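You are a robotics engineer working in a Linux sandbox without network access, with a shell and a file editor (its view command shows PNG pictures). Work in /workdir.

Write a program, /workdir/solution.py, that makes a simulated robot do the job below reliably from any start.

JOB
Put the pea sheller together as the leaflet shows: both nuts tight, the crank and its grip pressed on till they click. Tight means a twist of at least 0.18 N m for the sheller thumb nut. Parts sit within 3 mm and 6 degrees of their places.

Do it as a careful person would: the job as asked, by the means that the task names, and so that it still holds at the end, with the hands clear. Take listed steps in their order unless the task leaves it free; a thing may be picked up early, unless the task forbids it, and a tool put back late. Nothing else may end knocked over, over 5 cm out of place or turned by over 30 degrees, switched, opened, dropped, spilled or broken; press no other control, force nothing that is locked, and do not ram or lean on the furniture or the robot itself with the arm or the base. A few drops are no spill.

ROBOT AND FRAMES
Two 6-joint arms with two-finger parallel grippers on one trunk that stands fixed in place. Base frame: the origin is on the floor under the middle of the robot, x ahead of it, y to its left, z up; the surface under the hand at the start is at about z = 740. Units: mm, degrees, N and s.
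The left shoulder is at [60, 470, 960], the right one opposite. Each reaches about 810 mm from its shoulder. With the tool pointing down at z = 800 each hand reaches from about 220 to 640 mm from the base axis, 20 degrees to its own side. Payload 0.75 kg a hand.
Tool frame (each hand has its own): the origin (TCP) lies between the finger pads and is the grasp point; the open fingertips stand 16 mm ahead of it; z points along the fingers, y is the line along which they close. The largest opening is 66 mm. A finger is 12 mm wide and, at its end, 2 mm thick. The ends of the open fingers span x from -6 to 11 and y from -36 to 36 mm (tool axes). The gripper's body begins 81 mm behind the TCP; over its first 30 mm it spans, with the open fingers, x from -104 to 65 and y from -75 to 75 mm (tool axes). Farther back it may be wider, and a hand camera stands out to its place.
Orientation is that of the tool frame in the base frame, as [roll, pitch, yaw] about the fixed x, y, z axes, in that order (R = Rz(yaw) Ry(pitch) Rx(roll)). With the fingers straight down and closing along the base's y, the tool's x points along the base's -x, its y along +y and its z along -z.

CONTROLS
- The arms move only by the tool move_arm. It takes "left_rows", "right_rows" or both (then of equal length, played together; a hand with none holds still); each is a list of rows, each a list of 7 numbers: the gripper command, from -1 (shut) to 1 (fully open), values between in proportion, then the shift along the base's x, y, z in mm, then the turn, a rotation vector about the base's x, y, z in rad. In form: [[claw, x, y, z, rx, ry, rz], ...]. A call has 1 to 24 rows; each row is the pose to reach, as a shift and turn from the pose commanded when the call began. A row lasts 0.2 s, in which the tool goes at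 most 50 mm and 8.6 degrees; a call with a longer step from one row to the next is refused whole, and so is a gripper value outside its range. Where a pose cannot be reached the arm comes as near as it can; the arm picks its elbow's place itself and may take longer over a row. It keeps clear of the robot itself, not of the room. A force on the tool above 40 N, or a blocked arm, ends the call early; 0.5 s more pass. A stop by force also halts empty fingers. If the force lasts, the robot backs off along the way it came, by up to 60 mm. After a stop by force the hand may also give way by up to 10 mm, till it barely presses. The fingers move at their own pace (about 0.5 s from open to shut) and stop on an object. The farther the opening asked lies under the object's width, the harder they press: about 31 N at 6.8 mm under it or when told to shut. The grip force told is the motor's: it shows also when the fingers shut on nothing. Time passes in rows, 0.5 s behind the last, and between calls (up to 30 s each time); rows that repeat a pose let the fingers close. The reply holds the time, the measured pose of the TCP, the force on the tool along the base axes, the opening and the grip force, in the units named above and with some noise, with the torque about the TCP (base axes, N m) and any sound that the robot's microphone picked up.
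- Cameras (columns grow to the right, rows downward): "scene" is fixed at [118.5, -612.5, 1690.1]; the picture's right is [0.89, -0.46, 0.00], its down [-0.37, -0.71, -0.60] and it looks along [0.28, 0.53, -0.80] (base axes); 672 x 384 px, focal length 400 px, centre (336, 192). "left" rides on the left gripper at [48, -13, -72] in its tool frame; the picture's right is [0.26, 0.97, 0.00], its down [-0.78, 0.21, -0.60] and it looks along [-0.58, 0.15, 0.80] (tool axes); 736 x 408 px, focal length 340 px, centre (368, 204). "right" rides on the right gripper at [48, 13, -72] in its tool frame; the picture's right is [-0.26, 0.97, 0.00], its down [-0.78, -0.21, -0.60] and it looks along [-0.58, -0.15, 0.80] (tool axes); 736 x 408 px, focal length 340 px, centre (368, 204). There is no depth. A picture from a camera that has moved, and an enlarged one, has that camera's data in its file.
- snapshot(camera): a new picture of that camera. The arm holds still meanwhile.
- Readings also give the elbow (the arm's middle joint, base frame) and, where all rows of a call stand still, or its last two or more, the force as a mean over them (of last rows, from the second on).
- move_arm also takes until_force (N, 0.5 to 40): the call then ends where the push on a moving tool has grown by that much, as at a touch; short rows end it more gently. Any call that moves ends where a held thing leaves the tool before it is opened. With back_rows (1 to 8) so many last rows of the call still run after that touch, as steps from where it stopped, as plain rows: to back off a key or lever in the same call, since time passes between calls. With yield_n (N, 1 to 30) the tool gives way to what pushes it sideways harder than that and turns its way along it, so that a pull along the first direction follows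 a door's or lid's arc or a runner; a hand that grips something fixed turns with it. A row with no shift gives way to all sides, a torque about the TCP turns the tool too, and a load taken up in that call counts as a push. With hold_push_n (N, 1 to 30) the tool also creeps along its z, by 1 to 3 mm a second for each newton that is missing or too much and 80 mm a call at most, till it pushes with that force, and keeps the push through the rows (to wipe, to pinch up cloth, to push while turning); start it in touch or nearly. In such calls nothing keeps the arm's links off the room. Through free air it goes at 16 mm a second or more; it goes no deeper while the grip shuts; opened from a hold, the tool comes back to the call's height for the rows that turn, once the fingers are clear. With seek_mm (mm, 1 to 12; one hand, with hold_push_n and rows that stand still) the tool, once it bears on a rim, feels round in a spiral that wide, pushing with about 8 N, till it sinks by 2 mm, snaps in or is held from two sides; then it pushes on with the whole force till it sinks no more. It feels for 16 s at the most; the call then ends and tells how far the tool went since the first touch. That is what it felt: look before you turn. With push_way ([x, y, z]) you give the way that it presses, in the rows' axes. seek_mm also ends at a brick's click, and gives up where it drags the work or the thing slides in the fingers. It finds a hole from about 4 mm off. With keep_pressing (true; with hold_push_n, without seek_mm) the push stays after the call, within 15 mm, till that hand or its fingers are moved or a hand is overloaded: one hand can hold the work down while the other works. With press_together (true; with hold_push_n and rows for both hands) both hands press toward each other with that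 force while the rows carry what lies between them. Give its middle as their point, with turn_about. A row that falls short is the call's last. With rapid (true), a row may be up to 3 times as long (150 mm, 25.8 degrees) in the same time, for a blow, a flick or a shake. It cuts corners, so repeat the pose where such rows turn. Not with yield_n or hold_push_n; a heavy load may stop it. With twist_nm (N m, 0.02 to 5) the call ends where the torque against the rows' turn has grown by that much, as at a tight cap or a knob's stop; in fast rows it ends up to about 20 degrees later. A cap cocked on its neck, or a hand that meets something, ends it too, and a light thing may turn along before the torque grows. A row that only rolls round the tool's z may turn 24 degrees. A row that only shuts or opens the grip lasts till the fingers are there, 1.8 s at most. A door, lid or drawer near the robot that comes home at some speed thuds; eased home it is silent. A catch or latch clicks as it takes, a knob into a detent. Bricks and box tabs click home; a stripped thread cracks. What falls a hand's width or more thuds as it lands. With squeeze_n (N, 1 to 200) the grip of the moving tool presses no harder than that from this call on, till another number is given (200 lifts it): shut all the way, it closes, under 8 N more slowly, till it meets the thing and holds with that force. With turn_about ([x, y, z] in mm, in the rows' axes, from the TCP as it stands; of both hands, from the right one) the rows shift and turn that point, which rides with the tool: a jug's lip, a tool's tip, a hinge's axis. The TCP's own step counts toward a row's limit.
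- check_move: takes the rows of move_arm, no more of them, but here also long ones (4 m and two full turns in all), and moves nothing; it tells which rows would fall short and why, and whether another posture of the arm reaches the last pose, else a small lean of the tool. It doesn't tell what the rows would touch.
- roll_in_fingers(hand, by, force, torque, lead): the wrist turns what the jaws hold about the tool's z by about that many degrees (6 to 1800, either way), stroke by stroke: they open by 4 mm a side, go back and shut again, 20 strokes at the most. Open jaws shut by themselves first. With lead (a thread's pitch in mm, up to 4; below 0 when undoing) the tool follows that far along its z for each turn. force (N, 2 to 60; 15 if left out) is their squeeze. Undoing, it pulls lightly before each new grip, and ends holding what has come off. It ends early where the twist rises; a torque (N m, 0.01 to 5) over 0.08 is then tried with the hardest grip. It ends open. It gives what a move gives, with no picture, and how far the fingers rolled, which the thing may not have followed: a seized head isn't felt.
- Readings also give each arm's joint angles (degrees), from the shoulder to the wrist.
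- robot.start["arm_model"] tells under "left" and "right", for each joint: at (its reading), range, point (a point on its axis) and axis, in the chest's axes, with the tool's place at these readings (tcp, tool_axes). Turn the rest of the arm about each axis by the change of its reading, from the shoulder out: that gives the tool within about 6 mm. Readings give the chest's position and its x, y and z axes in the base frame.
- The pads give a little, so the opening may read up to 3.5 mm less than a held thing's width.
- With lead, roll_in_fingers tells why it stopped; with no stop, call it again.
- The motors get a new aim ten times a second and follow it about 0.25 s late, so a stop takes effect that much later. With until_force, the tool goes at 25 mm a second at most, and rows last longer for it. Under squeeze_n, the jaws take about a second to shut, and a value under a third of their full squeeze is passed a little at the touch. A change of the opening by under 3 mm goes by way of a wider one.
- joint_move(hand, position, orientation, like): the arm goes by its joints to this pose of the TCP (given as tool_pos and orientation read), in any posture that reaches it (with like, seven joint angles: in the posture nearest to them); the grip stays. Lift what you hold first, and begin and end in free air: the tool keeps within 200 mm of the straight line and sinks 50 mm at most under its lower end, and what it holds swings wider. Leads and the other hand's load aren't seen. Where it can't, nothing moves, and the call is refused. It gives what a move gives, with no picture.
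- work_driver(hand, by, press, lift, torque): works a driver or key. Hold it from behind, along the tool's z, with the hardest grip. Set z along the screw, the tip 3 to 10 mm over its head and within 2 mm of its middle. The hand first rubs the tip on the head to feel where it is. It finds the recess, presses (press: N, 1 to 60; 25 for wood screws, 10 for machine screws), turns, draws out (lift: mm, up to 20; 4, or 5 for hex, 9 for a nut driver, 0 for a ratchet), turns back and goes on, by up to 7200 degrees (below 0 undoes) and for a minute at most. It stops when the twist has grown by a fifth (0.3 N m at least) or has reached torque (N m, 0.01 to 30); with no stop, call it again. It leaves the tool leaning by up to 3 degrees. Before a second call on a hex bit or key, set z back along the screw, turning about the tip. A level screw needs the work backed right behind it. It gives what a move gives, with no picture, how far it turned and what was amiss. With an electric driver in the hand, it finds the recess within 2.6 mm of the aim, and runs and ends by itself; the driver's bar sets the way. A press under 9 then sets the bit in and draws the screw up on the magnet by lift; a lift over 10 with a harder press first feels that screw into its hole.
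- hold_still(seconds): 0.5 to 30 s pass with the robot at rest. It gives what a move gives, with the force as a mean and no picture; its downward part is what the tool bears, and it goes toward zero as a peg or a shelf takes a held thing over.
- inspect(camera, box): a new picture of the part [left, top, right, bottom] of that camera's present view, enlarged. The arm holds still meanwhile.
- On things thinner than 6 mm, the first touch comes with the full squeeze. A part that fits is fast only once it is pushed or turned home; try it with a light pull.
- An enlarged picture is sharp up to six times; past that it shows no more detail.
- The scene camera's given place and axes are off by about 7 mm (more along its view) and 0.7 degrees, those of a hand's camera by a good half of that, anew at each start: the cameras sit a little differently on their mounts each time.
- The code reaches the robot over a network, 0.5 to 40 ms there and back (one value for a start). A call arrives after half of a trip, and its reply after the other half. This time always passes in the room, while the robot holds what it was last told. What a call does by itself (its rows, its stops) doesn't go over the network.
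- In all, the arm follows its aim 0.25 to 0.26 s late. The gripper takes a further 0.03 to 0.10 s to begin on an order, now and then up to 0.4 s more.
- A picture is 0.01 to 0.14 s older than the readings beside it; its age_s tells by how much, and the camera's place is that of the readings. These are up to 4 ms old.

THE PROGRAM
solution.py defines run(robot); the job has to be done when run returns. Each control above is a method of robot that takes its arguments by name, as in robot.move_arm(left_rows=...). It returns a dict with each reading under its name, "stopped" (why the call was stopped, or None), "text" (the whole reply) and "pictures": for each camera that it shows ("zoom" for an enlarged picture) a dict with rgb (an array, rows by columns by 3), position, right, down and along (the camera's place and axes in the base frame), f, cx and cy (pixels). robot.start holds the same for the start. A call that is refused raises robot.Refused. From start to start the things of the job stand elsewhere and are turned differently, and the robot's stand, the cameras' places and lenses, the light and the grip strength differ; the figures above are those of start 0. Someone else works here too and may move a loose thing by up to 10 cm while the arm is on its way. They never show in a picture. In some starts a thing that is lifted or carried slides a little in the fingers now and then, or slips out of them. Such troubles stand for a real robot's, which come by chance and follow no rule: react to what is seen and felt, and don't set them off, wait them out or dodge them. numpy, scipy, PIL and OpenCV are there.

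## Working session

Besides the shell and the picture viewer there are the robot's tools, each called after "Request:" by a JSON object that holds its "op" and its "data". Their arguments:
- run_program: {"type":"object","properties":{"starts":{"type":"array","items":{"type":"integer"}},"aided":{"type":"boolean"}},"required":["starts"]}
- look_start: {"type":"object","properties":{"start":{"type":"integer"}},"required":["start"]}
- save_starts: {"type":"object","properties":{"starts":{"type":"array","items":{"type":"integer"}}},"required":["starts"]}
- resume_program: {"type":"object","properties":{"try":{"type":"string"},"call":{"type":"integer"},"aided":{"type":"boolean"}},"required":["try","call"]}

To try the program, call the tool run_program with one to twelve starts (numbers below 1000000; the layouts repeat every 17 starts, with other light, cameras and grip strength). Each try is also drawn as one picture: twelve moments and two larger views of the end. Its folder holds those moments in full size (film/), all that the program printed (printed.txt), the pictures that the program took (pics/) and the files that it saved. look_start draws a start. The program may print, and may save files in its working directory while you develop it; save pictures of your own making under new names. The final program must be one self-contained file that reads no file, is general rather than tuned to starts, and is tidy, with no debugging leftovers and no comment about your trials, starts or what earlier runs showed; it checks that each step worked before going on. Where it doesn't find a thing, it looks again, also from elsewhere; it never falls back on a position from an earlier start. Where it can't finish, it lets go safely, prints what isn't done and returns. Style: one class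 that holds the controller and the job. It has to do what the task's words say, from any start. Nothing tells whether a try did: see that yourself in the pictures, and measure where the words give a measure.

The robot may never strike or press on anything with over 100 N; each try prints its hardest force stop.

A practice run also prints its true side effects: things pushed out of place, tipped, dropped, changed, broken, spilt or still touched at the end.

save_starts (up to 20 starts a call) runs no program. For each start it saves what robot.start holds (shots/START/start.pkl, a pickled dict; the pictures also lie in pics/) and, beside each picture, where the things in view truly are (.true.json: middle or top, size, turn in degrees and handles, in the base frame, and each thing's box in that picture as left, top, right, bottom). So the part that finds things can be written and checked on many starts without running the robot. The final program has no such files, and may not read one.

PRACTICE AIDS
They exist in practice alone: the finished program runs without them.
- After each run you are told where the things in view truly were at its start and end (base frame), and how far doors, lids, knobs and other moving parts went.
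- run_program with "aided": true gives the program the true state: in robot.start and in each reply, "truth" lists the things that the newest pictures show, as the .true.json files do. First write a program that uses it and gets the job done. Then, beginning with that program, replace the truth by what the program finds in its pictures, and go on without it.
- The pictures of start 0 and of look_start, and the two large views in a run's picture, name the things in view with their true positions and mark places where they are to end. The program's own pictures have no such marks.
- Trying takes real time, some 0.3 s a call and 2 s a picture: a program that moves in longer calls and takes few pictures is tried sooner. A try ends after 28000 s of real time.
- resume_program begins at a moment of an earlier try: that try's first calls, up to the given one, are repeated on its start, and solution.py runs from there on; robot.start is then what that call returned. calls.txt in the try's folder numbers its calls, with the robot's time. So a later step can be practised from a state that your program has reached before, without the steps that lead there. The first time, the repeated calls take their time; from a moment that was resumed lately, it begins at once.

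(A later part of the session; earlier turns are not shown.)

```bash
cd /workdir && cat src/a_geom.py src/b_shapes.py
```

```text
"""Assembles the pea sheller with two arms, guided by the hand cameras.

The parts are described as solids.  Their poses are measured by fitting the
solids' edges to the pictures, and every part is set against the frame as the
same camera sees it, so the arms' own errors drop out.
"""
import collections
import functools
import itertools

import cv2
import numpy as np
from scipy.linalg import block_diag
from scipy.ndimage import minimum_filter1d
from scipy.spatial import ConvexHull
from scipy.spatial.transform import Rotation

X, Y, Z = np.eye(3)


# ---------------------------------------------------------------- rigid motions

def unit(v):
    v = np.asarray(v, float)
    return v / np.maximum(np.linalg.norm(v, axis=-1, keepdims=True), 1e-12)


def rot(vector):
    return cv2.Rodrigues(np.asarray(vector, float))[0]


def rotvec(matrix):
    return Rotation.from_matrix(matrix).as_rotvec()


def turn(axis, degrees):
    return rot(unit(axis) * np.radians(degrees))


def pose(position=(0, 0, 0), rotation=None):
    result = np.eye(4)
    result[:3, 3] = position
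    if rotation is not None:
        result[:3, :3] = rotation
    return result


def spin(axis, degrees):
    return pose(rotation=turn(axis, degrees))


def inv(t):
    return pose(-t[:3, :3].T @ t[:3, 3], t[:3, :3].T)


def apply(t, points):
    return np.asarray(points, float) @ t[:3, :3].T + t[:3, 3]


def shifted(t, shift):
    return pose(t[:3, 3] + shift, t[:3, :3])


def nudge(t, twist):
    """The pose moved by a twist (turn in rad, shift in mm) in its own axes."""
    return t @ pose(twist[3:], rot(twist[:3]))


def offset(a, b):
    """The twist that nudges pose a to pose b."""
    d = inv(a) @ b
    return np.r_[rotvec(d[:3, :3]), d[:3, 3]]


def skew(v):
    return np.array([[0, -v[2], v[1]], [v[2], 0, -v[0]], [-v[1], v[0], 0.]])


def adjoint(t):
    """Takes a twist in the axes of t to the axes in which t is given."""
    r = t[:3, :3]
    return np.block([[r, np.zeros((3, 3))], [skew(t[:3, 3]) @ r, r]])


def angle(a, b):
    return float(np.degrees(np.arccos(np.clip(unit(a) @ unit(b), -1, 1))))


def swing(a, b):
    """The shortest rotation that takes direction a to direction b."""
    axis = np.cross(a, b)
    return turn(axis if np.linalg.norm(axis) > 1e-9 else np.cross(a, (0.6, 0.8, 0)), angle(a, b))


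def heading(v):
    return float(np.degrees(np.arctan2(v[1], v[0])))


def orthonormal(m):
    u, _, vt = np.linalg.svd(m)
    return u @ vt


def clipped(corners, heights):
    """Points that span what is left of a convex solid where heights, given at its corners, are above zero."""
    kept = heights > 0
    share = heights[kept, None] / (heights[kept, None] - heights[~kept])
    cuts = corners[kept, None] + share[..., None] * (corners[~kept] - corners[kept, None])
    return np.vstack([corners[kept], cuts.reshape(-1, 3)])


def spread(degrees, mm):
    """A covariance of twists from standard deviations of turn and shift."""
    return np.diag(np.r_[np.radians(np.ones(3) * degrees), np.ones(3) * mm] ** 2)


# ---------------------------------------------------------------- solids

class Piece:
    """A convex solid with the straight edges, circles and cones that outline it."""

    def __init__(self, corners, lines=(), circles=(), cones=(), solid=True, trust=1.0):
        self.corners = np.array(corners, float)
        self.lines, self.circles, self.cones = list(lines), list(circles), list(cones)
        self.solid, self.trust = solid, trust

    def moved(self, t):
        return Piece(apply(t, self.corners), [apply(t, line) for line in self.lines],
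                     [(apply(t, centre), t[:3, :3] @ axis, radius) for centre, axis, radius in self.circles],
                     [(apply(t, a), ra, apply(t, b), rb) for a, ra, b, rb in self.cones], self.solid, self.trust)


def loft(first, second, trust=1.0):
    first, second = np.array(first, float), np.array(second, float)
    lines = [*zip(first, second), *zip(first, np.roll(first, 1, 0)), *zip(second, np.roll(second, 1, 0))]
    return [Piece(np.r_[first, second], lines, trust=trust)]


def slab(x, outline, trust=1.0):
    """An outline in y and z, drawn out along x."""
    return loft(*([(end, y, z) for y, z in outline] for end in x), trust=trust)


def box(x, y, z, trust=1.0):
    return slab(x, [(y[0], z[0]), (y[1], z[0]), (y[1], z[1]), (y[0], z[1])], trust)


def ring(centre, axis, radius, count):
    u = unit(np.cross(axis, X if abs(axis[0]) < 0.9 else Y))
    v = np.cross(axis, u)
    a = np.arange(count)[:, None] * 2 * np.pi / count
    return centre + radius * (np.cos(a) * u + np.sin(a) * v), np.cos(a) * v - np.sin(a) * u


def lathe(origin, axis, profile, trust=1.0):
    """A convex turned solid from (radius, height) pairs."""
    stations = [(np.array(origin, float) + axis * h, r) for r, h in profile]
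    corners = np.vstack([ring(c, axis, r, 12)[0] for c, r in stations])
    return [Piece(corners, circles=[(c, axis, r) for c, r in stations],
                  cones=[(*a, *b) for a, b in zip(stations, stations[1:])], trust=trust)]


def rim(centre, axis, radius, trust=1.0):
    """The mouth of a hole."""
    return [Piece([centre], circles=[(np.array(centre, float), axis, radius)], solid=False, trust=trust)]


class Shape:
    """A rigid thing made of pieces: its edges for fitting, its planes for rays and clearance."""

    def __init__(self, pieces, step=2.0):
        self.step = step
        self.pieces = pieces
        self.size_doubt, self.paint = 1e-4, None
        self.solids = [p for p in pieces if p.solid]
        planes = [np.unique(ConvexHull(p.corners).equations.round(4), axis=0) for p in self.solids]
        self.starts = np.cumsum([0] + [len(p) for p in planes[:-1]])
        self.planes = np.vstack(planes).astype(np.float32)
        self.corners = np.vstack([p.corners for p in self.solids])
        self.cuts = np.cumsum([len(p.corners) for p in self.solids])[:-1]
        self.low, self.high = self.corners.min(0), self.corners.max(0)
        self.centre = (self.low + self.high) / 2
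        self.radius = np.linalg.norm(self.corners - self.centre, axis=1).max()
        self.points, self.tangents, self.trust = self._creases()

    def _along(self, a, b):
        count = max(1, int(np.linalg.norm(b - a) / self.step))
        share = (np.arange(count)[:, None] + 0.5) / count
        return a + share * (b - a), np.tile(unit(b - a), (count, 1))

    def _creases(self):
        rows = []
        for piece in self.pieces:
            for a, b in piece.lines:
                points, tangents = self._along(a, b)
                u = unit(np.cross(tangents[0], [0.31, 0.53, 0.79]))
                around = np.arange(16)[:, None] * np.pi / 8
                probes = points[:, None] + 0.3 * (np.cos(around) * u + np.sin(around) * np.cross(tangents[0], u))
                inside = (self.distance(probes.reshape(-1, 3)) < 0).reshape(-1, 16).sum(1)
                real = (inside < 16) & (inside != 8)
                rows.append(np.c_[points, tangents, np.full(len(points), piece.trust)][real])
            for centre, axis, radius in piece.circles:
                points, tangents = ring(centre, axis, radius, max(10, int(2 * np.pi * radius / self.step)))
                real = self.distance(points) > -0.2
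                rows.append(np.c_[points, tangents, np.full(len(points), piece.trust)][real])
        rows = np.vstack(rows)
        rows = rows[np.sort(np.unique(rows[:, :3].round(1), axis=0, return_index=True)[1])]
        return rows[:, :3], rows[:, 3:6], rows[:, 6]

    def edges(self, eye):
        """Points, tangents and trust of the creases, and of round outlines as seen from eye."""
        rows = [(self.points, self.tangents, self.trust)]
        for piece in self.pieces:
            for a, ra, b, rb in piece.cones:
                axis, length = unit(b - a), np.linalg.norm(b - a)
                height = (eye - a) @ axis
                side = eye - a - height * axis
                cos = (ra + (rb - ra) * height / length) / max(np.linalg.norm(side), 1e-6)
                if abs(cos) < 0.98 and length > 0.8 * self.step:
                    for sign in (-1, 1):
                        out = cos * unit(side) + sign * np.sqrt(1 - cos * cos) * np.cross(axis, unit(side))
                        points, tangents = self._along(a + ra * out, b + rb * out)
                        rows.append((points, tangents, np.full(len(points), 1.5 * piece.trust)))
        return [np.concatenate(column) for column in zip(*rows)]

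    def distance(self, points):
        """A lower bound of each point's distance from the shape, below zero inside."""
        heights = np.asarray(points, np.float32) @ self.planes[:, :3].T + self.planes[:, 3]
        return np.maximum.reduceat(heights, self.starts, axis=1).min(1)

    def hides(self, eye, points, grow=-0.15):
        """Which of the points the shape, grown by that much, hides from eye."""
        rays = points - eye
        share = np.clip(rays @ (self.centre - eye) / (rays * rays).sum(1), 0, 1)
        near = np.linalg.norm(eye + share[:, None] * rays - self.centre, axis=1) < self.radius + 2 * abs(grow)
        hidden = np.zeros(len(points), bool)
        if near.any():
            rate = rays[near].astype(np.float32) @ self.planes[:, :3].T
            rate[np.abs(rate) < 1e-7] = 1e-7
            at = (grow - self.planes[:, :3] @ eye - self.planes[:, 3]).astype(np.float32) / rate
            enter = np.maximum.reduceat(np.where(rate < 0, at, 0), self.starts, axis=1)
            leave = np.minimum.reduceat(np.where(rate > 0, at, 1), self.starts, axis=1)
            hidden[near] = (np.maximum(enter, 0) < np.minimum(leave, 1)).any(1)
        return hidden



# ---------------------------------------------------------------- the things

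def studs():
    return [piece for x in (-62, 62) for piece in lathe((x, 20, 0), Z, [(3, 140.2), (3, 162.5), (1.2, 165)])]


def frame_shape():
    pieces = box((-77.4, 77.4), (-101.6, 101.6), (0, 10.5), 0.3) + studs()
    for side in (-1, 1):
        x = (side * 62 - 5.8, side * 62 + 5.8)
        pieces += box(x, (-28.9, 28.9), (10.5, 59.2))
        for end in (-1, 1):
            pieces += box(x, (end * 11.15, end * 28.9), (59.2, 140.2))
            pieces += slab(x, [(end * 28.9, 39.5), (end * 52, 61.5), (end * 52, 69.4), (end * 28.9, 69.4)])
            pieces += lathe((side * 62, end * 42, 0), Z, [(2.9, 69.4), (2.9, 87.5), (1.2, 89.5)])
            pieces += box((side * 45.4, side * 48.9), (end * 36, end * 92.3), (10.5, 16.4), 0.5)
            pieces += box((-36, 36), (end * (64.1 + side * 31.7), end * (64.1 + side * 35.2)), (10.5, 16.4), 0.5)
    return Shape(pieces, 3.0)


def fork_shape():
    pieces = box((-6.7, 6.7), (-10.4, 10.4), (0, 8.7))
    for side in (-1, 1):
        pieces += box((-6.7, 6.7), (side * 5.6, side * 10.4), (8.7, 48.8))
        pieces += box((side * 6.7, side * 10), (-15, 15), (0, 8.7))
        for end in (-1, 1):
            pieces += box((side * 6.7, side * 10), (end * 5.6, end * 15), (8.7, 48.8))
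    return Shape(pieces, 1.5)


def block_shape():
    pieces = box((-6.7, 6.7), (-10.4, 10.4), (0, 13.7)) + lathe((0, 0, 0), Z, [(3.5, 13.7), (3.5, 22.6), (2.3, 24.1)])
    return Shape(pieces + box((-10, -6.7), (-15, 15), (0, 13.7)) + box((6.7, 10), (-15, 15), (0, 13.7)), 1.2)


def roller_shape(driven):
    pieces = lathe((0, 0, 0), Z, [(13.5, -36.2), (15, -34.7), (15, 34.7), (13.5, 36.2)])
    for side, end in ((-1, 76.2), (1, 82 if driven else 76.2)):
        pieces += lathe((0, 0, 0), side * Z, [(7.5, 36.2), (7.5, 51.5)])
        pieces += lathe((0, 0, 0), side * Z, [(5, 51.5), (5, end)])
    return Shape(pieces + (lathe((0, 0, 0), Z, [(3.9, 82), (3.9, 98.8), (2.5, 100.2)]) if driven else []))


def guide_shape():
    pieces = box((-25, 25), (-20, 20), (11.5, 14.5)) + box((-55, 55), (-3.9, 3.9), (0, 11.5))
    for side in (-1, 1):
        pieces += box((side * 22.2, side * 25), (-20, 20), (14.5, 28.5))
        pieces += lathe((side * 62, 0, 0), Z, [(7.9, 0), (7.9, 11)])
        pieces += rim((side * 62, 0, 11), Z, 3.6) + rim((side * 62, 0, 0), Z, 3.6)
    return Shape(pieces)


def catcher_shape():
    pieces = box((-42.5, 42.5), (-29, 29), (0, 3.2))
    for side in (-1, 1):
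        pieces += box((side * 39.7, side * 42.5), (-29, 29), (3.2, 29.3))
        pieces += box((-39.7, 39.7), (side * 26.2, side * 29), (3.2, 29.3))
    return Shape(pieces, 2.5)


def bridge_shape():
    pieces = box((-74, 74), (-26.1, 28.8), (0, 8)) + box((-29.5, 29.5), (-5.8, 5.8), (8, 23.5), 0.5)
    for x, z in itertools.product((-62, 62), (0, 8)):
        pieces += rim((x, 20, z), Z, 3.7, 1.5)
    return Shape(pieces, 2.5)


def crank_shape():
    pieces = lathe((0, 0, 0), Z, [(12, 0), (12, 21.3), (11, 22.3)]) + box((10, 44), (-6.7, 6.7), (0, 7.9))
    pieces += lathe((52, 0, 0), Z, [(10, 0), (10, 8.9)]) + lathe((52, 0, 0), Z, [(3.5, 8.9), (3.5, 27.4), (2.5, 28.4)])
    return Shape(pieces + rim((0, 0, 0), Z, 4.5), 1.5)


def grip_shape():
    pieces = lathe((0, 0, 0), Z, [(9.5, 0), (9.5, 22)]) + rim((0, 0, 0), Z, 4)
    return Shape(pieces + lathe((0, 0, 0), Z, [(9.5, 22), (11, 28.3), (10.9, 34.8), (6.9, 40)]), 1.2)


def nut_shape():
    pieces = lathe((0, 0, 0), Z, [(7.3, 0), (7.3, 5.7)]) + lathe((0, 0, 0), Z, [(13.55, 5.7), (13.55, 16.3), (13.1, 17)])
    return Shape(pieces + rim((0, 0, 17), Z, 4.1) + rim((0, 0, 0), Z, 4.1), 1.2)


def spring_shape():
    pieces = lathe((0, 0, 0), Z, [(6.7, 0.3), (6.7, 17.5)])
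    return Shape(pieces + rim((0, 0, 17.5), Z, 4) + rim((0, 0, 0.3), Z, 4), 1.0)


@functools.cache
def finger_shape(width):
    """The two fingers in the tool's axes."""
    pieces = []
    for side in (-1, 1):
        def cut(z, x0, x1):
            inner, outer = (side * (width / 2 - 0.34 + slope * (15 - z)) for slope in (0.0975, 0.408))
            return [(x0, inner, z), (x1, inner, z), (x1, outer + side * 0.05, z), (x0, outer + side * 0.05, z)]
        tip, front, rear = (loft(cut(15, -0.5, 9.8), cut(-2.4, -6.6, 13.5)),
                            loft(cut(-2.4, 3.3, 13.5), cut(-30, 8.9, 19.4)),
                            loft(cut(-2.4, -6.6, 3.3), cut(-30, -16.2, -6.3)))
        tip[0].lines, front[0].lines, rear[0].lines = tip[0].lines[:8], front[0].lines[:4], rear[0].lines[:4]
        root = loft(cut(-30, -16.2, 19.4), cut(-60, -26, 29))
        root[0].lines = []
        pieces += tip + front + rear + root
    return Shape(pieces, 1.5)


@functools.cache
def hand_balls(width):
    """Points with radii that cover a gripper, in the tool's axes."""
    balls = []
    for back in (0, 3, 6.5, 10, 14, 18, 23, 28, 33, 39, 46, 54, 63, 74, 86):
        radius = max(0.0, (back - 25) * 0.08)
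        rear, front = max(-0.5 - 0.35 * back, -26), min(9.8 + 0.27 * back, 29)
        inner, outer = (width / 2 + min(slope * back, most) for slope, most in ((0.09, 6), (0.41, 27)))
        for x in np.linspace(rear + radius, front - radius, 4 if back < 12 else 6):
            for y in np.linspace(inner + radius, outer + 0.3 - radius, 1 + (back > 1) + (back > 25)):
                balls += [(x, side * y, 15.5 - back, radius) for side in (-1, 1)]
    balls += [(x, y, -96, 15) for x in (-12, 12) for y in range(-64, 65, 16)]
    balls += [(x, y, z, 18) for x in (-45, -68, -90) for y in (-12, 12) for z in (-104, -128)]
    balls += [(x, 0, z, radius) for x, z, radius in ((56, -76, 24), (40, -100, 20), (0, -135, 42), (0, -190, 45))]
    return np.array(balls)


Pinch = collections.namedtuple("Pinch", "point axis width cost pads", defaults=(0.0, ((3.5, 0, 10), (3.5, 0, 12.5))))
Grasp = collections.namedtuple("Grasp", "tool width cost")


class Kind:
    """A sort of part: its shape and paints, how it lies, and where the fingers may pinch it.

    It looks the same after a turn about its z by 360 / order degrees, and end for end if reversible.
    Ups are the directions in it that may point up when it lies; it is put down with the first one up.
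    The tilt of a vague part can't be read from its edges, so that part is taken to lie flat."""

    def __init__(self, name, shape, paints, order, ups=(Z,), pinches=(), reversible=False, vague=False):
        self.name, self.shape, self.paints, self.ups = name, shape, paints.split(), ups
        self.order, self.reversible, self.vague = order, reversible, vague
        self.twins = np.array([spin(Z, a) @ pose(shape.centre) @ spin(X, flip) @ pose(-shape.centre)
                               for flip in (0, 180)[:1 + reversible] for a in np.arange(order) * 360 / order])
        self.pinches = [Pinch(*pinch) for pinch in pinches]
        shape.paint = self.paints[0]
        if pinches:
            shape.size_doubt = 0.05 if vague else 0.006

    def grasps(self):
        """The tool poses, in the part, from which nothing but the pads touches it."""
        result = []
        for pinch in self.pinches:
            balls = hand_balls(pinch.width + 2)
            balls = np.vstack([balls - (0, 0, back, 0) for back in (0, 8, 20)])
            for degrees, side, pad in itertools.product(range(0, 360, 15), (1, -1), pinch.pads):
                way = turn(pinch.axis, degrees) @ (-Z if abs(pinch.axis[2]) < 0.5 else X)
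                rotation = np.c_[np.cross(side * pinch.axis, way), side * pinch.axis, way]
                tool = pose(pinch.point - rotation @ pad, rotation)
                if (not any(np.abs(self.twins @ tool - grasp.tool).max((1, 2)).min() < 0.01 for grasp in result)
                        and (self.shape.distance(apply(tool, balls[:, :3])) - balls[:, 3]).min() > 0.3):
                    result.append(Grasp(tool, pinch.width, pinch.cost + pinch.pads.index(pad) ** 2))
        return result

    def attitudes(self, ups, step):
        """Rotations that turn those directions up, with headings about step degrees apart."""
        result = []
        for up in ups:
            span = 360 / self.order if abs(up[2]) > 0.999 else 180 if self.reversible and abs(up[2]) < 0.01 else 360
            result += [turn(Z, a) @ swing(up, Z) for a in np.linspace(0, span, max(1, int(span / step)), endpoint=False)]
        return result

    def leanings(self, most, step):
        """Directions in the part, step degrees apart, that lie within most degrees of one of its ups."""
        directions = [turn(Z, a) @ turn(Y, polar) @ Z for polar in np.arange(0, 91 if self.reversible else 181, step)
                      for a in np.arange(0, 360 / self.order, step / max(np.sin(np.radians(polar)), 0.01))]
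        ups = [twin[:3, :3] @ up for twin in self.twins for up in self.ups]
        return [d for d in directions if 1 < min(angle(d, up) for up in ups) <= most]


ROUND = 24
PINS = np.array(list(itertools.product((-62, 62), (-42, 42), (81,))), float)
FRAME = Kind("frame", frame_shape(), "blue", 2)
WHITE_CATCHER, YELLOW_CATCHER = (
    Kind(name, catcher_shape(), paint, 2, (Z, -Z, Y), [((0, 27.6, 20), Y, 2.8), ((41.1, 0, 20), X, 2.8, 0.5), ((0, 0, 12), Y, 58, 4)])
    for name, paint in (("white pea catcher", "grey"), ("yellow hull catcher", "gold")))
FORK = Kind("bearing fork", fork_shape(), "gold", 2, (Z, X, Y, -Z),
            [((0, 10.3, 40), X, 20), ((0, 10.3, 24), X, 20, 2), ((8, 0, 40), Y, 30, 2), ((8, 0, 26), Y, 30, 2.5)])
GREEN_ROLLER, CREAM_ROLLER = (
    Kind(name, roller_shape(driven), paints, ROUND, (X,), [((0, 0, z), Y, 30, abs(z) / 12) for z in (0, -11, 11, -22, 22)], not driven)
    for name, paints, driven in (("green roller", "green grey", True), ("cream roller", "grey", False)))
ROLLERS = (GREEN_ROLLER, CREAM_ROLLER)
BLOCK = Kind("pressure block", block_shape(), "grey", 2, (Z, X, Y),
             [((0, 0, 10), X, 20), ((0, 7, 8), X, 20, 1.5), ((8, 0, 8), Y, 30, 3),
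              *(((0, 0, 20.5), turn(Z, a) @ X, 7, 5, ((3.5, 0, 13.5),)) for a in (30, 60, 120, 150))])
SPRING = Kind("spring", spring_shape(), "grey", ROUND, (Z, X),
              [((0, 0, 11), Y, 13.4, 0, ((3.5, 0, 10), (3.5, 0, 12.5), (3.5, 0, 14)))], reversible=True, vague=True)
GUIDE = Kind("pod guide", guide_shape(), "grey", 2, (Z, -Z),
             [((0, 0, 21), X, 50), ((23.6, 0, 24), X, 2.8, 2), ((39, 0, 7), Y, 7.8, 3)])
BRIDGE = Kind("bridge", bridge_shape(), "blue", 1, (Z, -Z),
              [((0, 0, 16), Y, 12), ((18, 0, 16), Y, 12, 2), ((-18, 0, 16), Y, 12, 2), ((0, 1.35, 5), Y, 54.9, 5)])
NUT = Kind("thumb nut", nut_shape(), "gold", ROUND, (Z, X, -Z), [((0, 0, 11.3), Y, 26.6, 0, ((3.5, 0, 9.2), (3.5, 0, 11.5)))])
CRANK = Kind("crank", crank_shape(), "red grey", 1, (Z, Y, -Y, -Z),
             [((0, 0, 13), Y, 24), ((0, 0, 16), X, 24, 2), ((0, 0, 11.2), Z, 22.3, 3)])
GRIP = Kind("crank grip", grip_shape(), "grey", ROUND, (Z, X, -Z), [((0, 0, 16), Y, 19), ((0, 0, 31), Y, 22, 2)])
KIT = [GREEN_ROLLER, CREAM_ROLLER, BRIDGE, WHITE_CATCHER, YELLOW_CATCHER, CRANK, GRIP, *2 * [GUIDE, FORK, BLOCK, NUT, SPRING]]

BOARD = Shape(box((-160, 160), (-135, 135), (0, 9)), 50)
BOARD_RIM = Shape(box((152.5, 160), (-135, 135), (9, 37)), 50)
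CRADLES = Shape(box((-13, 13), (-68, -56), (-17, 3)) + box((-13, 13), (56, 68), (-17, 3)), 50)
LEAFLET = Shape(loft(*([(0, y, 0), (190, y, 0), (160, y, 290), (156, y, 290)] for y in (-212, 212))), 50)


class Seat:
    """A part's place on the frame.

    Coming along way, the part is lined up from lift mm off and meets the seat's mouth that far from its place.
    It stands proud by so many mm till it is screwed or pressed home."""

    def __init__(self, kind, position, mouth, lift=None, rotation=None, way=-Z, proud=0.0):
        self.kind, self.place, self.way = kind, pose(position, rotation), way
        self.mouth, self.lift, self.proud = mouth, lift or mouth + 15, proud
        self.thing, self.height, self.done = None, proud, False


def leaflet_steps():
    level = turn(Y, 90)
    return [[Seat(WHITE_CATCHER, (0, -64.1, 10.5), 6), Seat(YELLOW_CATCHER, (0, 64.1, 10.5), 6)],
            [Seat(FORK, (x, 0, 59.2), 81) for x in (-62, 62)],
            [Seat(GREEN_ROLLER, (0, 0, 73), 42.5, 82, level)],
            [Seat(CREAM_ROLLER, (0, 0, 103), 12.5, 52, level)],
            [Seat(BLOCK, (x, 0, 108), 32.2) for x in (-62, 62)],
            [Seat(SPRING, (x, 0, 121.7), 10.4, 28) for x in (-62, 62)],
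            [Seat(GUIDE, (0, y, 69.4), 20.1) for y in (-42, 42)],
            [Seat(BRIDGE, (0, 0, 140.2), 24.8)],
            [Seat(NUT, (x, 20, 148.2), 16.8, proud=6) for x in (-62, 62)],
            [Seat(CRANK, (82, 0, 73), 18.2, None, level, -X, 6)],
            [Seat(GRIP, (91, 0, 21), 19.5, None, level, -X, 6)]]


class Thing:
    """A part: where it is believed to be, how surely, and how well the last picture showed it.

    Merit tells how closely edges and outline agreed, support how much of the picture that explained."""

    def __init__(self, kind, place, covariance=None, view=None, merit=0.0, support=0.0):
        self.kind, self.shape = kind, kind.shape
        self.pose, self.covariance, self.view = place, covariance, view
        self.merit, self.support, self.sightings, self.seat = merit, support, 1, None

    @property
    def centre(self):
        return apply(self.pose, self.shape.centre)

    @property
    def corners(self):
        return apply(self.pose, self.shape.corners)

    def square(self):
        """Turns the pose of a round part about its axis so that its y lies level."""
        if self.kind.order == ROUND and abs(self.pose[2, 2]) < 0.99:
            roll = spin(Z, heading(self.pose[2, :2]))
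            self.pose, self.covariance = self.pose @ roll, adjoint(roll.T) @ self.covariance @ adjoint(roll.T).T

    def absorb(self, place, covariance):
        """Weighs in another estimate of the pose."""
        gain = self.covariance @ np.linalg.inv(self.covariance + covariance)
        self.pose = nudge(self.pose, gain @ offset(self.pose, place))
        self.covariance = self.covariance - gain @ self.covariance
```

```bash
cd /workdir && cat src/i_handle.py
```

```text
    # ------------------------------------------------------------ taking a part and putting it down

    def views_of(self, arm, thing, tool, azimuths):
        """Takes the camera to one view of a part after another; for the first it is turned as in that tool pose, if it can be."""
        rotation, distance = (tool @ arm.mount)[:3, :3], 110 + 1.8 * thing.shape.radius
        for more in (0, 40, 80):
            eye = thing.centre - rotation @ unit((0, -0.23, 1)) * (distance + more)
            joints = arm.inverse(pose(eye, rotation) @ inv(arm.mount))
            if (arm.slack(joints) > 1 and self.clearance(arm, joints)[0] > 12
                    and (thing.seat is not None or self.obscured(thing, eye) < 0.2)):
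                self.travel(arm, joints)
                yield
                break
        else:
            if self.lookout(arm, thing.centre, distance + 70, thing=thing):
                yield
        for azimuth in azimuths:
            if self.lookout(arm, thing.centre, distance + 50, 35, azimuth * arm.side, thing):
                yield

    def lose(self, thing, point):
        """Forgets where a part lies, but notes where to look for it first."""
        self.things.remove(thing)
        self.haunts.append(np.r_[point[:2], self.table])

    def prepare(self, thing, **wishes):
        """Plans a part's next move, and plans it again on a close look with the hand that is to take it."""
        plan = self.plan(thing, **wishes)
        for _ in range(3):
            arm, before = plan.arm, thing.centre
            self.park(self.other(arm))
            self.fingers(arm, OPENING)
            if not any(self.examine(thing, self.close_up(arm, thing)) for _ in self.views_of(arm, thing, plan.tool, [-60])):
                self.lose(thing, before)
                raise Setback("the %s isn't where it was" % thing.kind.name)
            plan = self.plan(thing, **wishes)
            if plan.arm is arm and np.linalg.norm(thing.centre - before) < 15:
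                return plan
        self.park(self.other(plan.arm))
        return plan

    def reach_in(self, arm, tool):
        """Takes the open fingers the last way to a tool pose; tells whether they got there."""
        self.straight(arm, tool @ pose((0, 0, -22)), 0.3)
        self.settle(arm, tool @ pose((0, 0, -22)), way=tool[:3, 2], across=1.2, along=3, degrees=2)
        self.straight(arm, tool, 0.15, free=False)
        return (np.linalg.norm((arm.tool - tool)[:3, 3]) < 7.5
                and self.settle(arm, tool, across=1.5, along=1.2, degrees=2.5, tries=5))

    def back_off(self, arm):
        """Draws the hand back along the fingers, as far as the arm allows."""
        path = arm.trace(self.between(arm.tool, arm.tool @ pose((0, 0, -STANDOFF)), 4), arm.joints)
        if len(path):
            self.follow(arm, path, 0.25, free=False)

    def pick(self, thing, plan):
        arm, tool, width = plan.arm, plan.tool, plan.grasp.width
        joints = arm.inverse(tool)
        gap = next((gap for gap in (7, 5.5) if self.clearance(arm, joints, width + 2 * gap, [thing], True)[0] > 3), 4)
        self.fingers(arm, width + 2 * gap)
        self.travel(arm, arm.inverse(tool @ pose((0, 0, -STANDOFF))))
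        hold = inv(tool) @ thing.pose
        view = self.close_up(arm, thing)
        fit = view.fit(thing.shape, thing.pose, thing.covariance + spread(0.5, 0.8), self.screens(thing))
        if fit.length > 40 and fit.score < 0.3:
            raise Setback("the %s has moved" % thing.kind.name)
        if fit.score > 0.45:
            ray = thing.centre - view.eye
            thing.pose = shifted(fit.pose, 0.5 * ray * (thing.centre - apply(fit.pose, thing.shape.centre))[2] / ray[2])
        tool = thing.pose @ inv(hold)
        if not self.reach_in(arm, tool):
            self.back_off(arm)
            raise Setback("the fingers met something on the way to the " + thing.kind.name)
        arm.hold = inv(nudge(np.eye(4), offset(tool, arm.tool) * (0, 1, 0, 1, 0, 1))) @ hold
        self.fingers(arm, 0)
        if abs(arm.width + 0.8 - width) > min(3.5, 0.6 * width):
            self.fingers(arm, width + 2 * gap)
            self.back_off(arm)
            raise Setback("the fingers didn't close on the %s as they should" % thing.kind.name)
        arm.load, arm.pinched = thing, arm.width
        self.straight(arm, shifted(tool, 30 * Z), 0.25, free=False)

    def gauge(self, arm):
        """Measures how the part sits in the fingers, in which it may have slid or turned."""
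        thing, pad = arm.load, pose((3.5, 0, 10))
        self.check_load(arm)
        thing.pose = arm.tool @ arm.hold
        view = self.close_up(arm, thing)
        tool = view.fingers[0][1]
        about, firm = adjoint(inv(arm.hold) @ pad), 0.25 if thing.kind.vague else 1
        snug, slid = (about @ spread(firm * np.array(degrees), mm) @ about.T
                      for degrees, mm in (((1.2, 3, 1.5), (1.2, 0.4, 1.2)), ((1.5, 8, 2), (3, 0.4, 3))))
        best = first = view.fit(thing.shape, tool @ arm.hold, snug, rounds=12)
        for enough, turns in ((0.75, (0, -12, 12)), (0.45, (-25, 25, -40, 40, -55, 55))):
            for x, z, degrees in itertools.product((0, -4, 4), (0, -4, 4, 8), turns) if best.score < enough else ():
                fit = view.fit(thing.shape, tool @ pad @ pose((x, 0, z), turn(Y, firm * degrees)) @ inv(pad) @ arm.hold, slid)
                if fit.score > max(best.score, first.score + 0.1) and fit.length > 0.5 * first.length:
                    best = fit
        if best.score < 0.3:
            raise Setback("the %s isn't seen in the fingers as it should be" % thing.kind.name)
        arm.hold = inv(tool) @ best.pose
        return best

    def check_load(self, arm):
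        """Notices by the opening that the part has slipped out."""
        if arm.width < max(0.4 * arm.pinched, arm.pinched - 12):
            thing, arm.load = arm.load, None
            self.lose(thing, arm.tool[:3, 3])
            raise Setback("the %s has left the fingers" % thing.kind.name)

    def bring(self, arm, place, exit, gap):
        """Carries the load to where it is lined up with a place; gives the twin that it is to take there."""
        thing = arm.load
        costs = self.rate(arm, thing, place @ thing.kind.twins @ inv(arm.hold), arm.width, exit, gap, -1.5)
        if not np.isfinite(costs).any():
            raise Setback("as it is held, the %s can't be set down there" % thing.kind.name)
        twin = thing.kind.twins[costs.argmin()]
        self.travel(arm, arm.inverse(shifted(place @ twin @ inv(arm.hold), exit)), 0.8)
        self.check_load(arm)
        return twin

    def push(self, arm, tool, way, most):
        """Moves to a tool pose and, where the hand falls short, aims up to most mm beyond; gives what is lacking."""
        self.straight(arm, tool, 0.12, free=False)
        beyond = 0.0
        while (short := (tool - arm.tool)[:3, 3] @ way) > 1 and beyond < most:
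            beyond = min(beyond + max(short, 2), most)
            self.follow(arm, arm.inverse(shifted(tool, beyond * way)), 0.12, free=False)
        return short

    def release(self, arm, gap):
        thing = arm.load
        self.check_load(arm)
        self.relax(arm)
        thing.pose, thing.covariance, thing.view = arm.tool @ arm.hold, spread(3, 2), None
        arm.load = None
        self.fingers(arm, arm.width + 1 + 2 * gap)
        self.back_off(arm)

    def put_down(self, arm, place):
        self.gauge(arm)
        twin = self.bring(arm, place, 30 * Z, 4)
        self.gauge(arm)
        tool = place @ twin @ inv(arm.hold)
        self.straight(arm, shifted(tool, 8 * Z), 0.3)
        self.settle(arm, shifted(tool, 8 * Z), across=2.5, along=2, degrees=2, tries=3)
        if self.push(arm, shifted(tool, -1.0 * Z), -Z, 2) > 6:
            self.straight(arm, shifted(tool, 30 * Z), 0.25, free=False)
            raise Setback("something lies where the %s was to go" % arm.load.kind.name)
        self.release(arm, 4)

    def set_aside(self, arm):
        """Puts the load down wherever that is easiest; if it can't be measured in the hand, by feel."""
        thing = arm.load
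        for up in thing.kind.ups:
            try:
                self.gauge(arm)
                places = self.spots(thing, up)
                costs = self.strain(arm, places[:, None] @ thing.kind.twins @ inv(arm.hold))[0].min(1)
                costs += np.linalg.norm(places[:, :3, 3] - arm.tool[:3, 3], axis=1) / 150
                for place in places[np.argsort(costs)[:12]]:
                    if np.isfinite(self.rate(arm, thing, place @ thing.kind.twins @ inv(arm.hold), arm.width, 30 * Z, 4)).any():
                        return self.put_down(arm, place)
            except Setback:
                if arm.load is None:
                    return
        cells = self.cells()
        cells = cells[(cells[:, 0] > self.top[0, 0] + 60) & (np.abs(cells[:, 1] - self.frame[1, 3]) < 450)]
        tools = np.array([pose(cell + Z * (thing.shape.radius + 50), np.diag([-1., 1, -1])) for cell in cells])
        space = self.room(cells[:, None] + 15 * Z, np.zeros(1), self.bodies() + [self.furniture[arm.name + " rim"]], 100)
        tool = tools[np.argmin(self.strain(arm, tools)[0] - space / 5)]
        self.travel(arm, arm.inverse(tool))
        for height in np.arange(tool[2, 3], self.ground(tool[:3, 3]) + 15, -6):
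            if self.push(arm, shifted(tool, (height - tool[2, 3]) * Z), -Z, 2) > 3.5:
                break
        self.release(arm, 8)
        self.lose(thing, tool[:3, 3])

    # ------------------------------------------------------------ setting a part in its seat

    def feed(self, arm, tool, way, stages):
        """Moves the load to so many mm before a tool pose, stage by stage, circling lightly wherever it bears."""
        around = swing(Z, way)
        for left in stages:
            goal = shifted(tool, -way * left)
            short = self.push(arm, goal, way, 2)
            lenient = left == stages[-1] != stages[0] and arm.load.kind not in ROLLERS
            for radius in (2,) if lenient else (2, 3, 4):
                if short > 2.8:
                    circle = [shifted(goal, way + around @ turn(Z, a) @ X * radius) for a in range(0, 361, 30)]
                    self.follow(arm, arm.inverse(np.array(circle + [goal])), 0.15, free=False)
                    short = (goal - arm.tool)[:3, 3] @ way
            self.check_load(arm)
            if short > (5.5 if lenient else 2.8):
                return False
        return True

    def insert(self, arm, seat, stages):
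        """Lines the load up with its seat, as one camera sees both, and feeds it in; gives the tool pose that seats it."""
        for _ in range(5):
            self.gauge(arm)
            twin = self.bring(arm, self.frame @ seat.place, self.exit(seat), 2.5)
            seen = self.check_frame(arm)
            if seat.kind is GRIP:
                self.sight_crank(arm, seen)
            self.gauge(arm)
            tool, way = seen @ seat.place @ twin @ inv(arm.hold), seen[:3, :3] @ seat.way
            above = shifted(tool, -way * (seat.mouth + 5))
            self.straight(arm, above, 0.25)
            self.settle(arm, above, apply(arm.hold @ inv(twin), (0, 0, 0)), way, degrees=np.clip(35 / arm.load.shape.radius, 0.5, 1.2))
            if self.feed(arm, tool, way, stages):
                return tool
            self.straight(arm, shifted(tool, self.exit(seat)), 0.2, free=False)
        raise Setback("the %s won't go into its seat" % seat.kind.name)

    def misfit(self, arm, seat):
        """Fits a part at its seat in a new picture; gives the fit and how far off it is, as a twist in the seat's axes."""
        thing = seat.thing
        seen = self.check_frame(arm)
        if seat.kind in (CRANK, GRIP):
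            self.sight_crank(arm, seen)
        way = np.r_[0, 0, 0, seat.way @ seat.place[:3, :3]]
        place = nudge(seen @ seat.place, -seat.height * way)
        view, others = self.close_up(arm, thing), self.bodies([thing])
        best = first = view.fit(thing.shape, place, spread(2, 1) + 9 * np.outer(way, way), others, reach=3, rounds=12)
        for high in np.arange(4, seat.mouth + 5, 4) if first.score < 0.6 else ():
            fit = view.fit(thing.shape, nudge(place, -high * way), spread(5, 2), others, reach=3, rounds=12)
            if fit.score > max(best.score, first.score + 0.15) and fit.length > 0.5 * first.length:
                best = fit
        return best, offset(place, best.pose)

    def verify(self, seat):
        """Looks, if need be from several sides, whether a part sits in its seat; if not, it counts as loose again."""
        thing = seat.thing
        thing.pose = self.frame @ seat.place
        arm, fits = self.nearest(thing.pose), [Fit(thing.pose)]
        for _ in self.views_of(arm, thing, arm.tool, (-100, 20, 170)):
            fit, error = self.misfit(arm, seat)
            turned, moved = np.linalg.norm(error[:3]), np.linalg.norm(error[3:])
            if fit.score > 0.42 and moved < 4.5 and np.degrees(turned) < 6 and moved + turned * thing.shape.radius < 6.5:
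                return
            fits.append(fit)
        best = max(fits, key=lambda fit: fit.score)
        thing.seat, seat.thing = None, None
        thing.pose, thing.covariance, thing.view = best.pose, spread(3, 2), None
        if best.score < 0.42:
            self.lose(thing, thing.centre)
        raise Setback("the %s doesn't sit in its seat" % seat.kind.name)
```

```bash
cd /workdir && cat src/j_job.py
```

```text
    # ------------------------------------------------------------ bringing the frame within reach

    def grounded(self, place):
        """Whether the frame or its crank would touch a board there."""
        outline = apply(place, [(x, y, 5) for x, y in [*itertools.product((-85, 85), (-105, 105)), (150, 0)]])
        return self.room(outline[None], np.zeros(5), [self.furniture[arm.name + " board"] for arm in self.arms])[0] < 2

    def berth(self):
        """Where the frame should stand: both studs under a hand that points straight down, the crank's side free."""
        middle = np.mean([self.furniture[arm.name + " board"][1][1, 3] for arm in self.arms])
        facing = 90 * np.sign(heading(self.frame[:3, 0]))
        nuts = np.mean([thing.centre for thing in self.things if thing.kind is NUT] or [self.arms[0].shoulder], axis=0)
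        nearer = min(self.arms, key=lambda arm: np.linalg.norm(arm.shoulder - nuts))

        def cost(place):
            studs = apply(place, [(x, 20, 0) for x in (-62, 62)])
            excess = {arm: np.maximum(np.linalg.norm((studs - arm.shoulder)[:, :2], axis=1) - 535, 0) for arm in self.arms}
            return (np.sum(np.min(list(excess.values()), axis=0) ** 2) / 10 + min(excess[nearer].max(), 60) + abs(place[1, 3]) / 10
                    + 500 * self.grounded(place) + 3 * max(abs(wrapped(heading(place[:3, 0]) - facing)) - 12, 0)
                    + 30 * (place is not self.frame))

        x = max(self.top[0, 0] + 85, 345)
        return min([self.frame] + [pose((x, middle + y, self.table), turn(Z, facing)) for y in range(-75, 76, 5)], key=cost)

    def towing(self, arm, frames, pins):
        """Ways for an arm to keep hold of one of those guide pins while the frame takes those poses: cost and tool poses."""
        turns = frames[:, :3, :3] @ frames[0, :3, :3].T
        tools = []
        for pin, follows, yaw, tilt in itertools.product(pins, (0, 1), range(0, 360, 20), range(-45, 46, 15)):
            rotations = (turns if follows else np.eye(3)[None]) @ turn(Z, yaw) @ turn(Y, 180 + tilt)
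            tools.append(np.tile(np.eye(4), (len(frames), 1, 1)))
            tools[-1][:, :3, :3], tools[-1][:, :3, 3] = rotations, frames[:, :3] @ np.r_[pin, 1] - rotations @ (3.5, 0, 10)
        tools = np.array(tools)
        costs, joints = self.strain(arm, tools)
        costs = np.where(np.abs(np.diff(joints, axis=1)).max((1, 2)) < 15, costs.max(1), np.inf)
        for k in (len(frames) - 1, len(frames) // 2, 0):
            self.frame, live = frames[k], np.isfinite(costs)
            costs[live] = np.maximum(costs[live], self.rate(arm, None, tools[live, k], 10, 0 * Z, 3))
        return [(costs[k], tools[k]) for k in np.argsort(costs)[:100] if np.isfinite(costs[k])]

    def trailing(self, pin, shift):
        """The poses that the frame takes as it trails behind one pin; its friction acts about 70 mm from its middle."""
        frames, count = [self.frame], 2 + int(np.linalg.norm(shift) / 6)
        for _ in range(count):
            lever = frames[-1][:3, :3] @ pin * (1, 1, 0)
            rotation = rot(np.cross(lever, shift / count) / (70 ** 2 + lever @ lever)) @ frames[-1][:3, :3]
            frames.append(pose(apply(frames[-1], pin) + shift / count - rotation @ pin, rotation))
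        return np.array(frames)

    def tow_plan(self, goal):
        """The frame's poses and the tool poses that slide it toward the goal, with both hands if both reach it."""
        frames = np.array([self.frame, *self.between(self.frame, goal, 6)])
        left, right = self.arms
        while len(frames) > 2:
            pairs = itertools.product(*(self.towing(arm, frames, PINS[PINS[:, 0] * arm.side * frames[-1, 1, 0] > 0]) for arm in self.arms))
            for (_, ours), (_, theirs) in sorted(pairs, key=lambda pair: pair[0][0] + pair[1][0]):
                some = [0, len(frames) // 2, -1]
                if self.apart(*self.arm_balls(left, left.inverse(ours[some]), 16), right, right.inverse(theirs[some]), 16).min() > 35:
                    return frames, {left: ours, right: theirs}
            frames = frames[:len(frames) // 2 + 1]
        ways = []
        for arm, pin, share in itertools.product(self.arms, PINS, (0.5, 0.8)):
            frames = self.trailing(pin, share * (apply(goal, pin) - apply(self.frame, pin)))
            remaining = np.linalg.norm(apply(frames[-1], PINS) - apply(goal, PINS), axis=1).mean()
            ways += [(cost + remaining / 8 + 20 * self.grounded(frames[-1]), frames, {arm: tools})
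                     for cost, tools in self.towing(arm, frames, [pin])[:1]]
        if not ways:
            raise Setback("no hand reaches the frame")
        return min(ways, key=lambda way: way[0])[1:]

    def tow(self, frames, paths):
        """Slides the frame over the table by its guide pins."""
        for arm in self.arms:
            if arm not in paths:
                self.park(arm)
        for arm, tools in paths.items():
            self.fingers(arm, 16)
            self.travel(arm, arm.inverse(tools[0] @ pose((0, 0, -STANDOFF))))
            self.reach_in(arm, self.check_frame(arm) @ inv(frames[0]) @ tools[0])
        try:
            for arm in paths:
                self.fingers(arm, 0)
            if any(abs(arm.width - 5.2) > 2.5 for arm in paths):
                raise Setback("a hand missed its pin")
            self.doubt_frame(*((3, 6) if len(paths) == 2 else (8, 10)))
            self.play({arm: arm.aims(arm.inverse(tools))[0] for arm, tools in paths.items()}, 0.15)
            lags = {arm: np.clip((tools[-1] - arm.tool)[:3, 3] * (1, 1, 0), -12, 12) for arm, tools in paths.items()}
            self.play({arm: arm.aims(arm.inverse(shifted(paths[arm][-1], lag))[None])[0] for arm, lag in lags.items()}, 0.1)
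            meant, reached = ([apply(tool, (3.5, 0, 10)) for tool in tools]
                              for tools in zip(*((tools[-1], arm.tool) for arm, tools in paths.items())))
            rotation = turn(Z, heading(reached[-1] - reached[0]) - heading(meant[-1] - meant[0]))
            self.frame = pose((np.mean(reached, 0) - rotation @ np.mean(meant, 0)) * (1, 1, 0), rotation) @ frames[-1] @ inv(frames[0]) @ self.frame
        finally:
            self.relax(*paths)
            for arm in paths:
                self.fingers(arm, 16)
            for arm in paths:
                self.back_off(arm)
        for arm in paths:
            self.check_frame(arm)

    def site_frame(self):
        """Clears the frame's way and draws it to where the hands can work on it from above."""
        for _ in range(16):
            goal = self.berth()
            if np.linalg.norm(offset(self.frame, goal) * (100, 100, 100, 1, 1, 1)) < 12:
                return
            try:
                frames, paths = self.tow_plan(goal)
                lane = [(FRAME.shape, place) for place in [*frames[3::4], frames[-1], *self.between(frames[-1], goal, 25)]]
                in_way = [thing for thing in self.things if thing.seat is None
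                          and self.room(thing.corners[None], np.zeros(len(thing.corners)), lane)[0] < 8]
                if in_way:
                    plan = self.prepare(in_way[0], keep_out=lane)
                    self.pick(in_way[0], plan)
                    self.put_down(plan.arm, plan.spot)
                else:
                    self.tow(frames, paths)
            except Setback as setback:
                self.recover(setback)
        raise Setback("the frame couldn't be drawn within reach")

    # ------------------------------------------------------------ tightening a nut

    def over_nut(self, arm, place, height, wrist=-STROKE / 2):
        """The tool pose that pinches a nut from straight above, at that height over its place and that wrist angle."""
        tool = pose(apply(place, (0, 0, 22.5 + height)), np.diag([-1., 1, -1]))
        return tool @ spin(Z, wrist - arm.inverse(tool)[5]) @ pose((-1, 0, 0))

    def take_nut(self, arm, tool):
        self.straight(arm, tool, 0.2, free=False)
        self.settle(arm, tool, across=1.3, along=2.2, degrees=2.5, tries=4)
        self.relax(arm, lean=0.5)
        self.fingers(arm, 0)
        if abs(arm.width - 25.5) > 3:
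            raise Setback("the fingers didn't close on the thumb nut as they should")

    def wind_back(self, arm, place, height):
        """Lets go of a nut and turns the hand back above it."""
        self.relax(arm)
        self.fingers(arm, NUT_OPENING)
        self.straight(arm, self.over_nut(arm, place, height + 13, arm.joints[5]), 0.25)
        self.roll(arm, -STROKE / 2 - arm.joints[5])

    def tighten(self, seat):
        """Screws a nut down, stroke by stroke, till it withstands the twist twice running."""
        place = self.frame @ seat.place
        arm = min(self.arms, key=lambda arm: self.strain(arm, self.over_nut(arm, place, STANDOFF, 0)[None])[0][0])
        self.park(self.other(arm))
        self.fingers(arm, NUT_OPENING)
        self.travel(arm, arm.inverse(self.over_nut(arm, place, 40)))
        place, firm = self.check_frame(arm) @ seat.place, False
        self.straight(arm, self.over_nut(arm, place, seat.height + 15), 0.3)
        try:
            for _ in range(14):
                self.take_nut(arm, self.over_nut(arm, place, seat.height))
                before = arm.joints[5]
                if not firm:
                    firm = (self.roll(arm, STROKE / 2 - before, sink=1.0, twist_nm=0.9 * TIGHT)
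                            or self.reply[arm.name + "_moment"][2] > 0.8 * TIGHT)
                elif firm := self.roll(arm, 60, 5, twist_nm=1.5 * TIGHT) or self.reply[arm.name + "_moment"][2] > TIGHT:
                    seat.height = 0.0
                    return
                seat.height = max(seat.height - (arm.joints[5] - before) / 360, 0)
                self.wind_back(arm, place, seat.height)
            raise Setback("the thumb nut doesn't get tight")
        finally:
            self.relax(arm)
            self.fingers(arm, NUT_OPENING)
            self.back_off(arm)
            self.doubt_frame(1, 2)

    # ------------------------------------------------------------ pressing a part on

    def press_home(self, arm, seat, tool):
        """Pushes the load on toward a tool pose, a little harder each time, till it is heard to snap in.

        If nothing is heard, a light pull tells whether it is fast all the same."""
        way = self.frame[:3, :3] @ seat.way
        self.doubt_frame(1, 2)
        for beyond in range(0, 22, 3):
            if not self.snapped:
                self.follow(arm, arm.inverse(shifted(tool, beyond * way)), 0.12, free=False)
        if not self.snapped:
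            self.relax(arm)
            pressed = arm.tool
            self.straight(arm, shifted(pressed, -12 * way), 0.12, free=False)
            if (pressed - arm.tool)[:3, 3] @ way > 7:
                self.straight(arm, shifted(tool, self.exit(seat)), 0.2, free=False)
                raise Setback("the %s didn't click" % seat.kind.name)

    def sight_crank(self, arm, seen):
        """The crank turns with its roller: moves its seat and that of its grip to where it is seen to hang."""
        (crank,), (grip,) = self.steps[-2:]
        crank.thing.pose = place = seen @ crank.place
        view = self.close_up(arm, crank.thing)
        others = self.bodies([crank.thing]) + ([] if arm.load is None else [(arm.load.shape, arm.tool @ arm.hold)])
        fits = [view.fit(CRANK.shape, place @ spin(Z, a), spread((0.3, 0.3, 6), (0.3, 0.3, 0.7)), others)
                for a in (0, -5, 5, -10, 10, -16, 16, -24, 24)]
        best = max(fits, key=lambda fit: fit.score)
        if best.score > 0.45 and best.length > 40:
            change = crank.place @ pose(rotation=rot(offset(place, best.pose)[2] * Z)) @ inv(crank.place)
            crank.place, grip.place = change @ crank.place, change @ grip.place
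        return best

    # ------------------------------------------------------------ the job

    def mount(self, arm, seat):
        """Sets the load in its seat and lets go."""
        thing, self.snapped = arm.load, False
        stages = [left for left in seat.mouth - np.array([6, 13, 30, 50, 68]) if left > seat.proud + 3]
        tool = self.insert(arm, seat, stages + [seat.proud - 0.5])
        if seat.kind in (CRANK, GRIP):
            self.press_home(arm, seat, tool)
        self.release(arm, 2.5)
        thing.seat, seat.thing, seat.height = seat, thing, seat.proud * (seat.kind is NUT)

    def loose(self, kind):
        return [thing for thing in self.things if thing.kind is kind and thing.seat is None]

    def fit_part(self, seat, moves):
        """Makes one move with a part for that seat: into the seat, or to a spot from which it can get there."""
        thing = min(self.loose(seat.kind), key=lambda thing: np.linalg.norm(thing.centre - (self.frame @ seat.place)[:3, 3]))
        plan = self.prepare(thing, goal=self.seat_costs(thing, seat), patience=4 + 3 * moves)
        self.mishaps.append((plan.arm, plan.tool))
        self.pick(thing, plan)
        self.mishaps.pop()
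        if plan.spot is None:
            self.mount(plan.arm, seat)
        else:
            self.put_down(plan.arm, plan.spot)

    def recover(self, setback):
        """Frees the hands, makes sure of the frame, and looks for what got lost."""
        print("setback:", setback)
        try:
            for arm in self.arms:
                if arm.load is not None:
                    self.set_aside(arm)
            arm = self.nearest(self.frame)
            self.park(self.other(arm))
            self.fingers(arm, OPENING)
            self.find_frame(arm)
            self.search(rounds=1)
        except Setback as another:
            print("setback:", another)

    def install(self, seat):
        """Gets a part into a seat, and makes sure that it sits there."""
        searches = 0
        for moves in range(14):
            try:
                if seat.thing is None and self.loose(seat.kind):
                    self.fit_part(seat, moves)
                elif seat.thing is None:
                    if (searches := searches + 1) > 2:
                        break
                    self.search()
                if seat.thing is not None:
                    if seat.kind is NUT:
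                        self.verify(seat)
                        self.tighten(seat)
                    self.verify(seat)
                    seat.done = True
                    return
            except Setback as setback:
                self.recover(setback)
        raise Setback("the %s couldn't be fitted" % seat.kind.name)

    def leave(self):
        """Puts down what the hands hold and takes them clear."""
        for action, arm in itertools.product((self.set_aside, self.park), self.arms):
            try:
                if action == self.park or arm.load is not None:
                    action(arm)
            except Setback as setback:
                print("setback:", setback)

    def work(self):
        try:
            self.survey()
            self.site_frame()
            for seat in itertools.chain(*self.steps):
                self.install(seat)
        except Setback as setback:
            print("stopped:", setback)
        finally:
            self.leave()
        undone = [seat.kind.name for seat in itertools.chain(*self.steps) if not seat.done]
        print("not done: " + ", ".join(undone) if undone else "The pea sheller is put together.")


def run(robot):
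    PeaSheller(robot).work()
```

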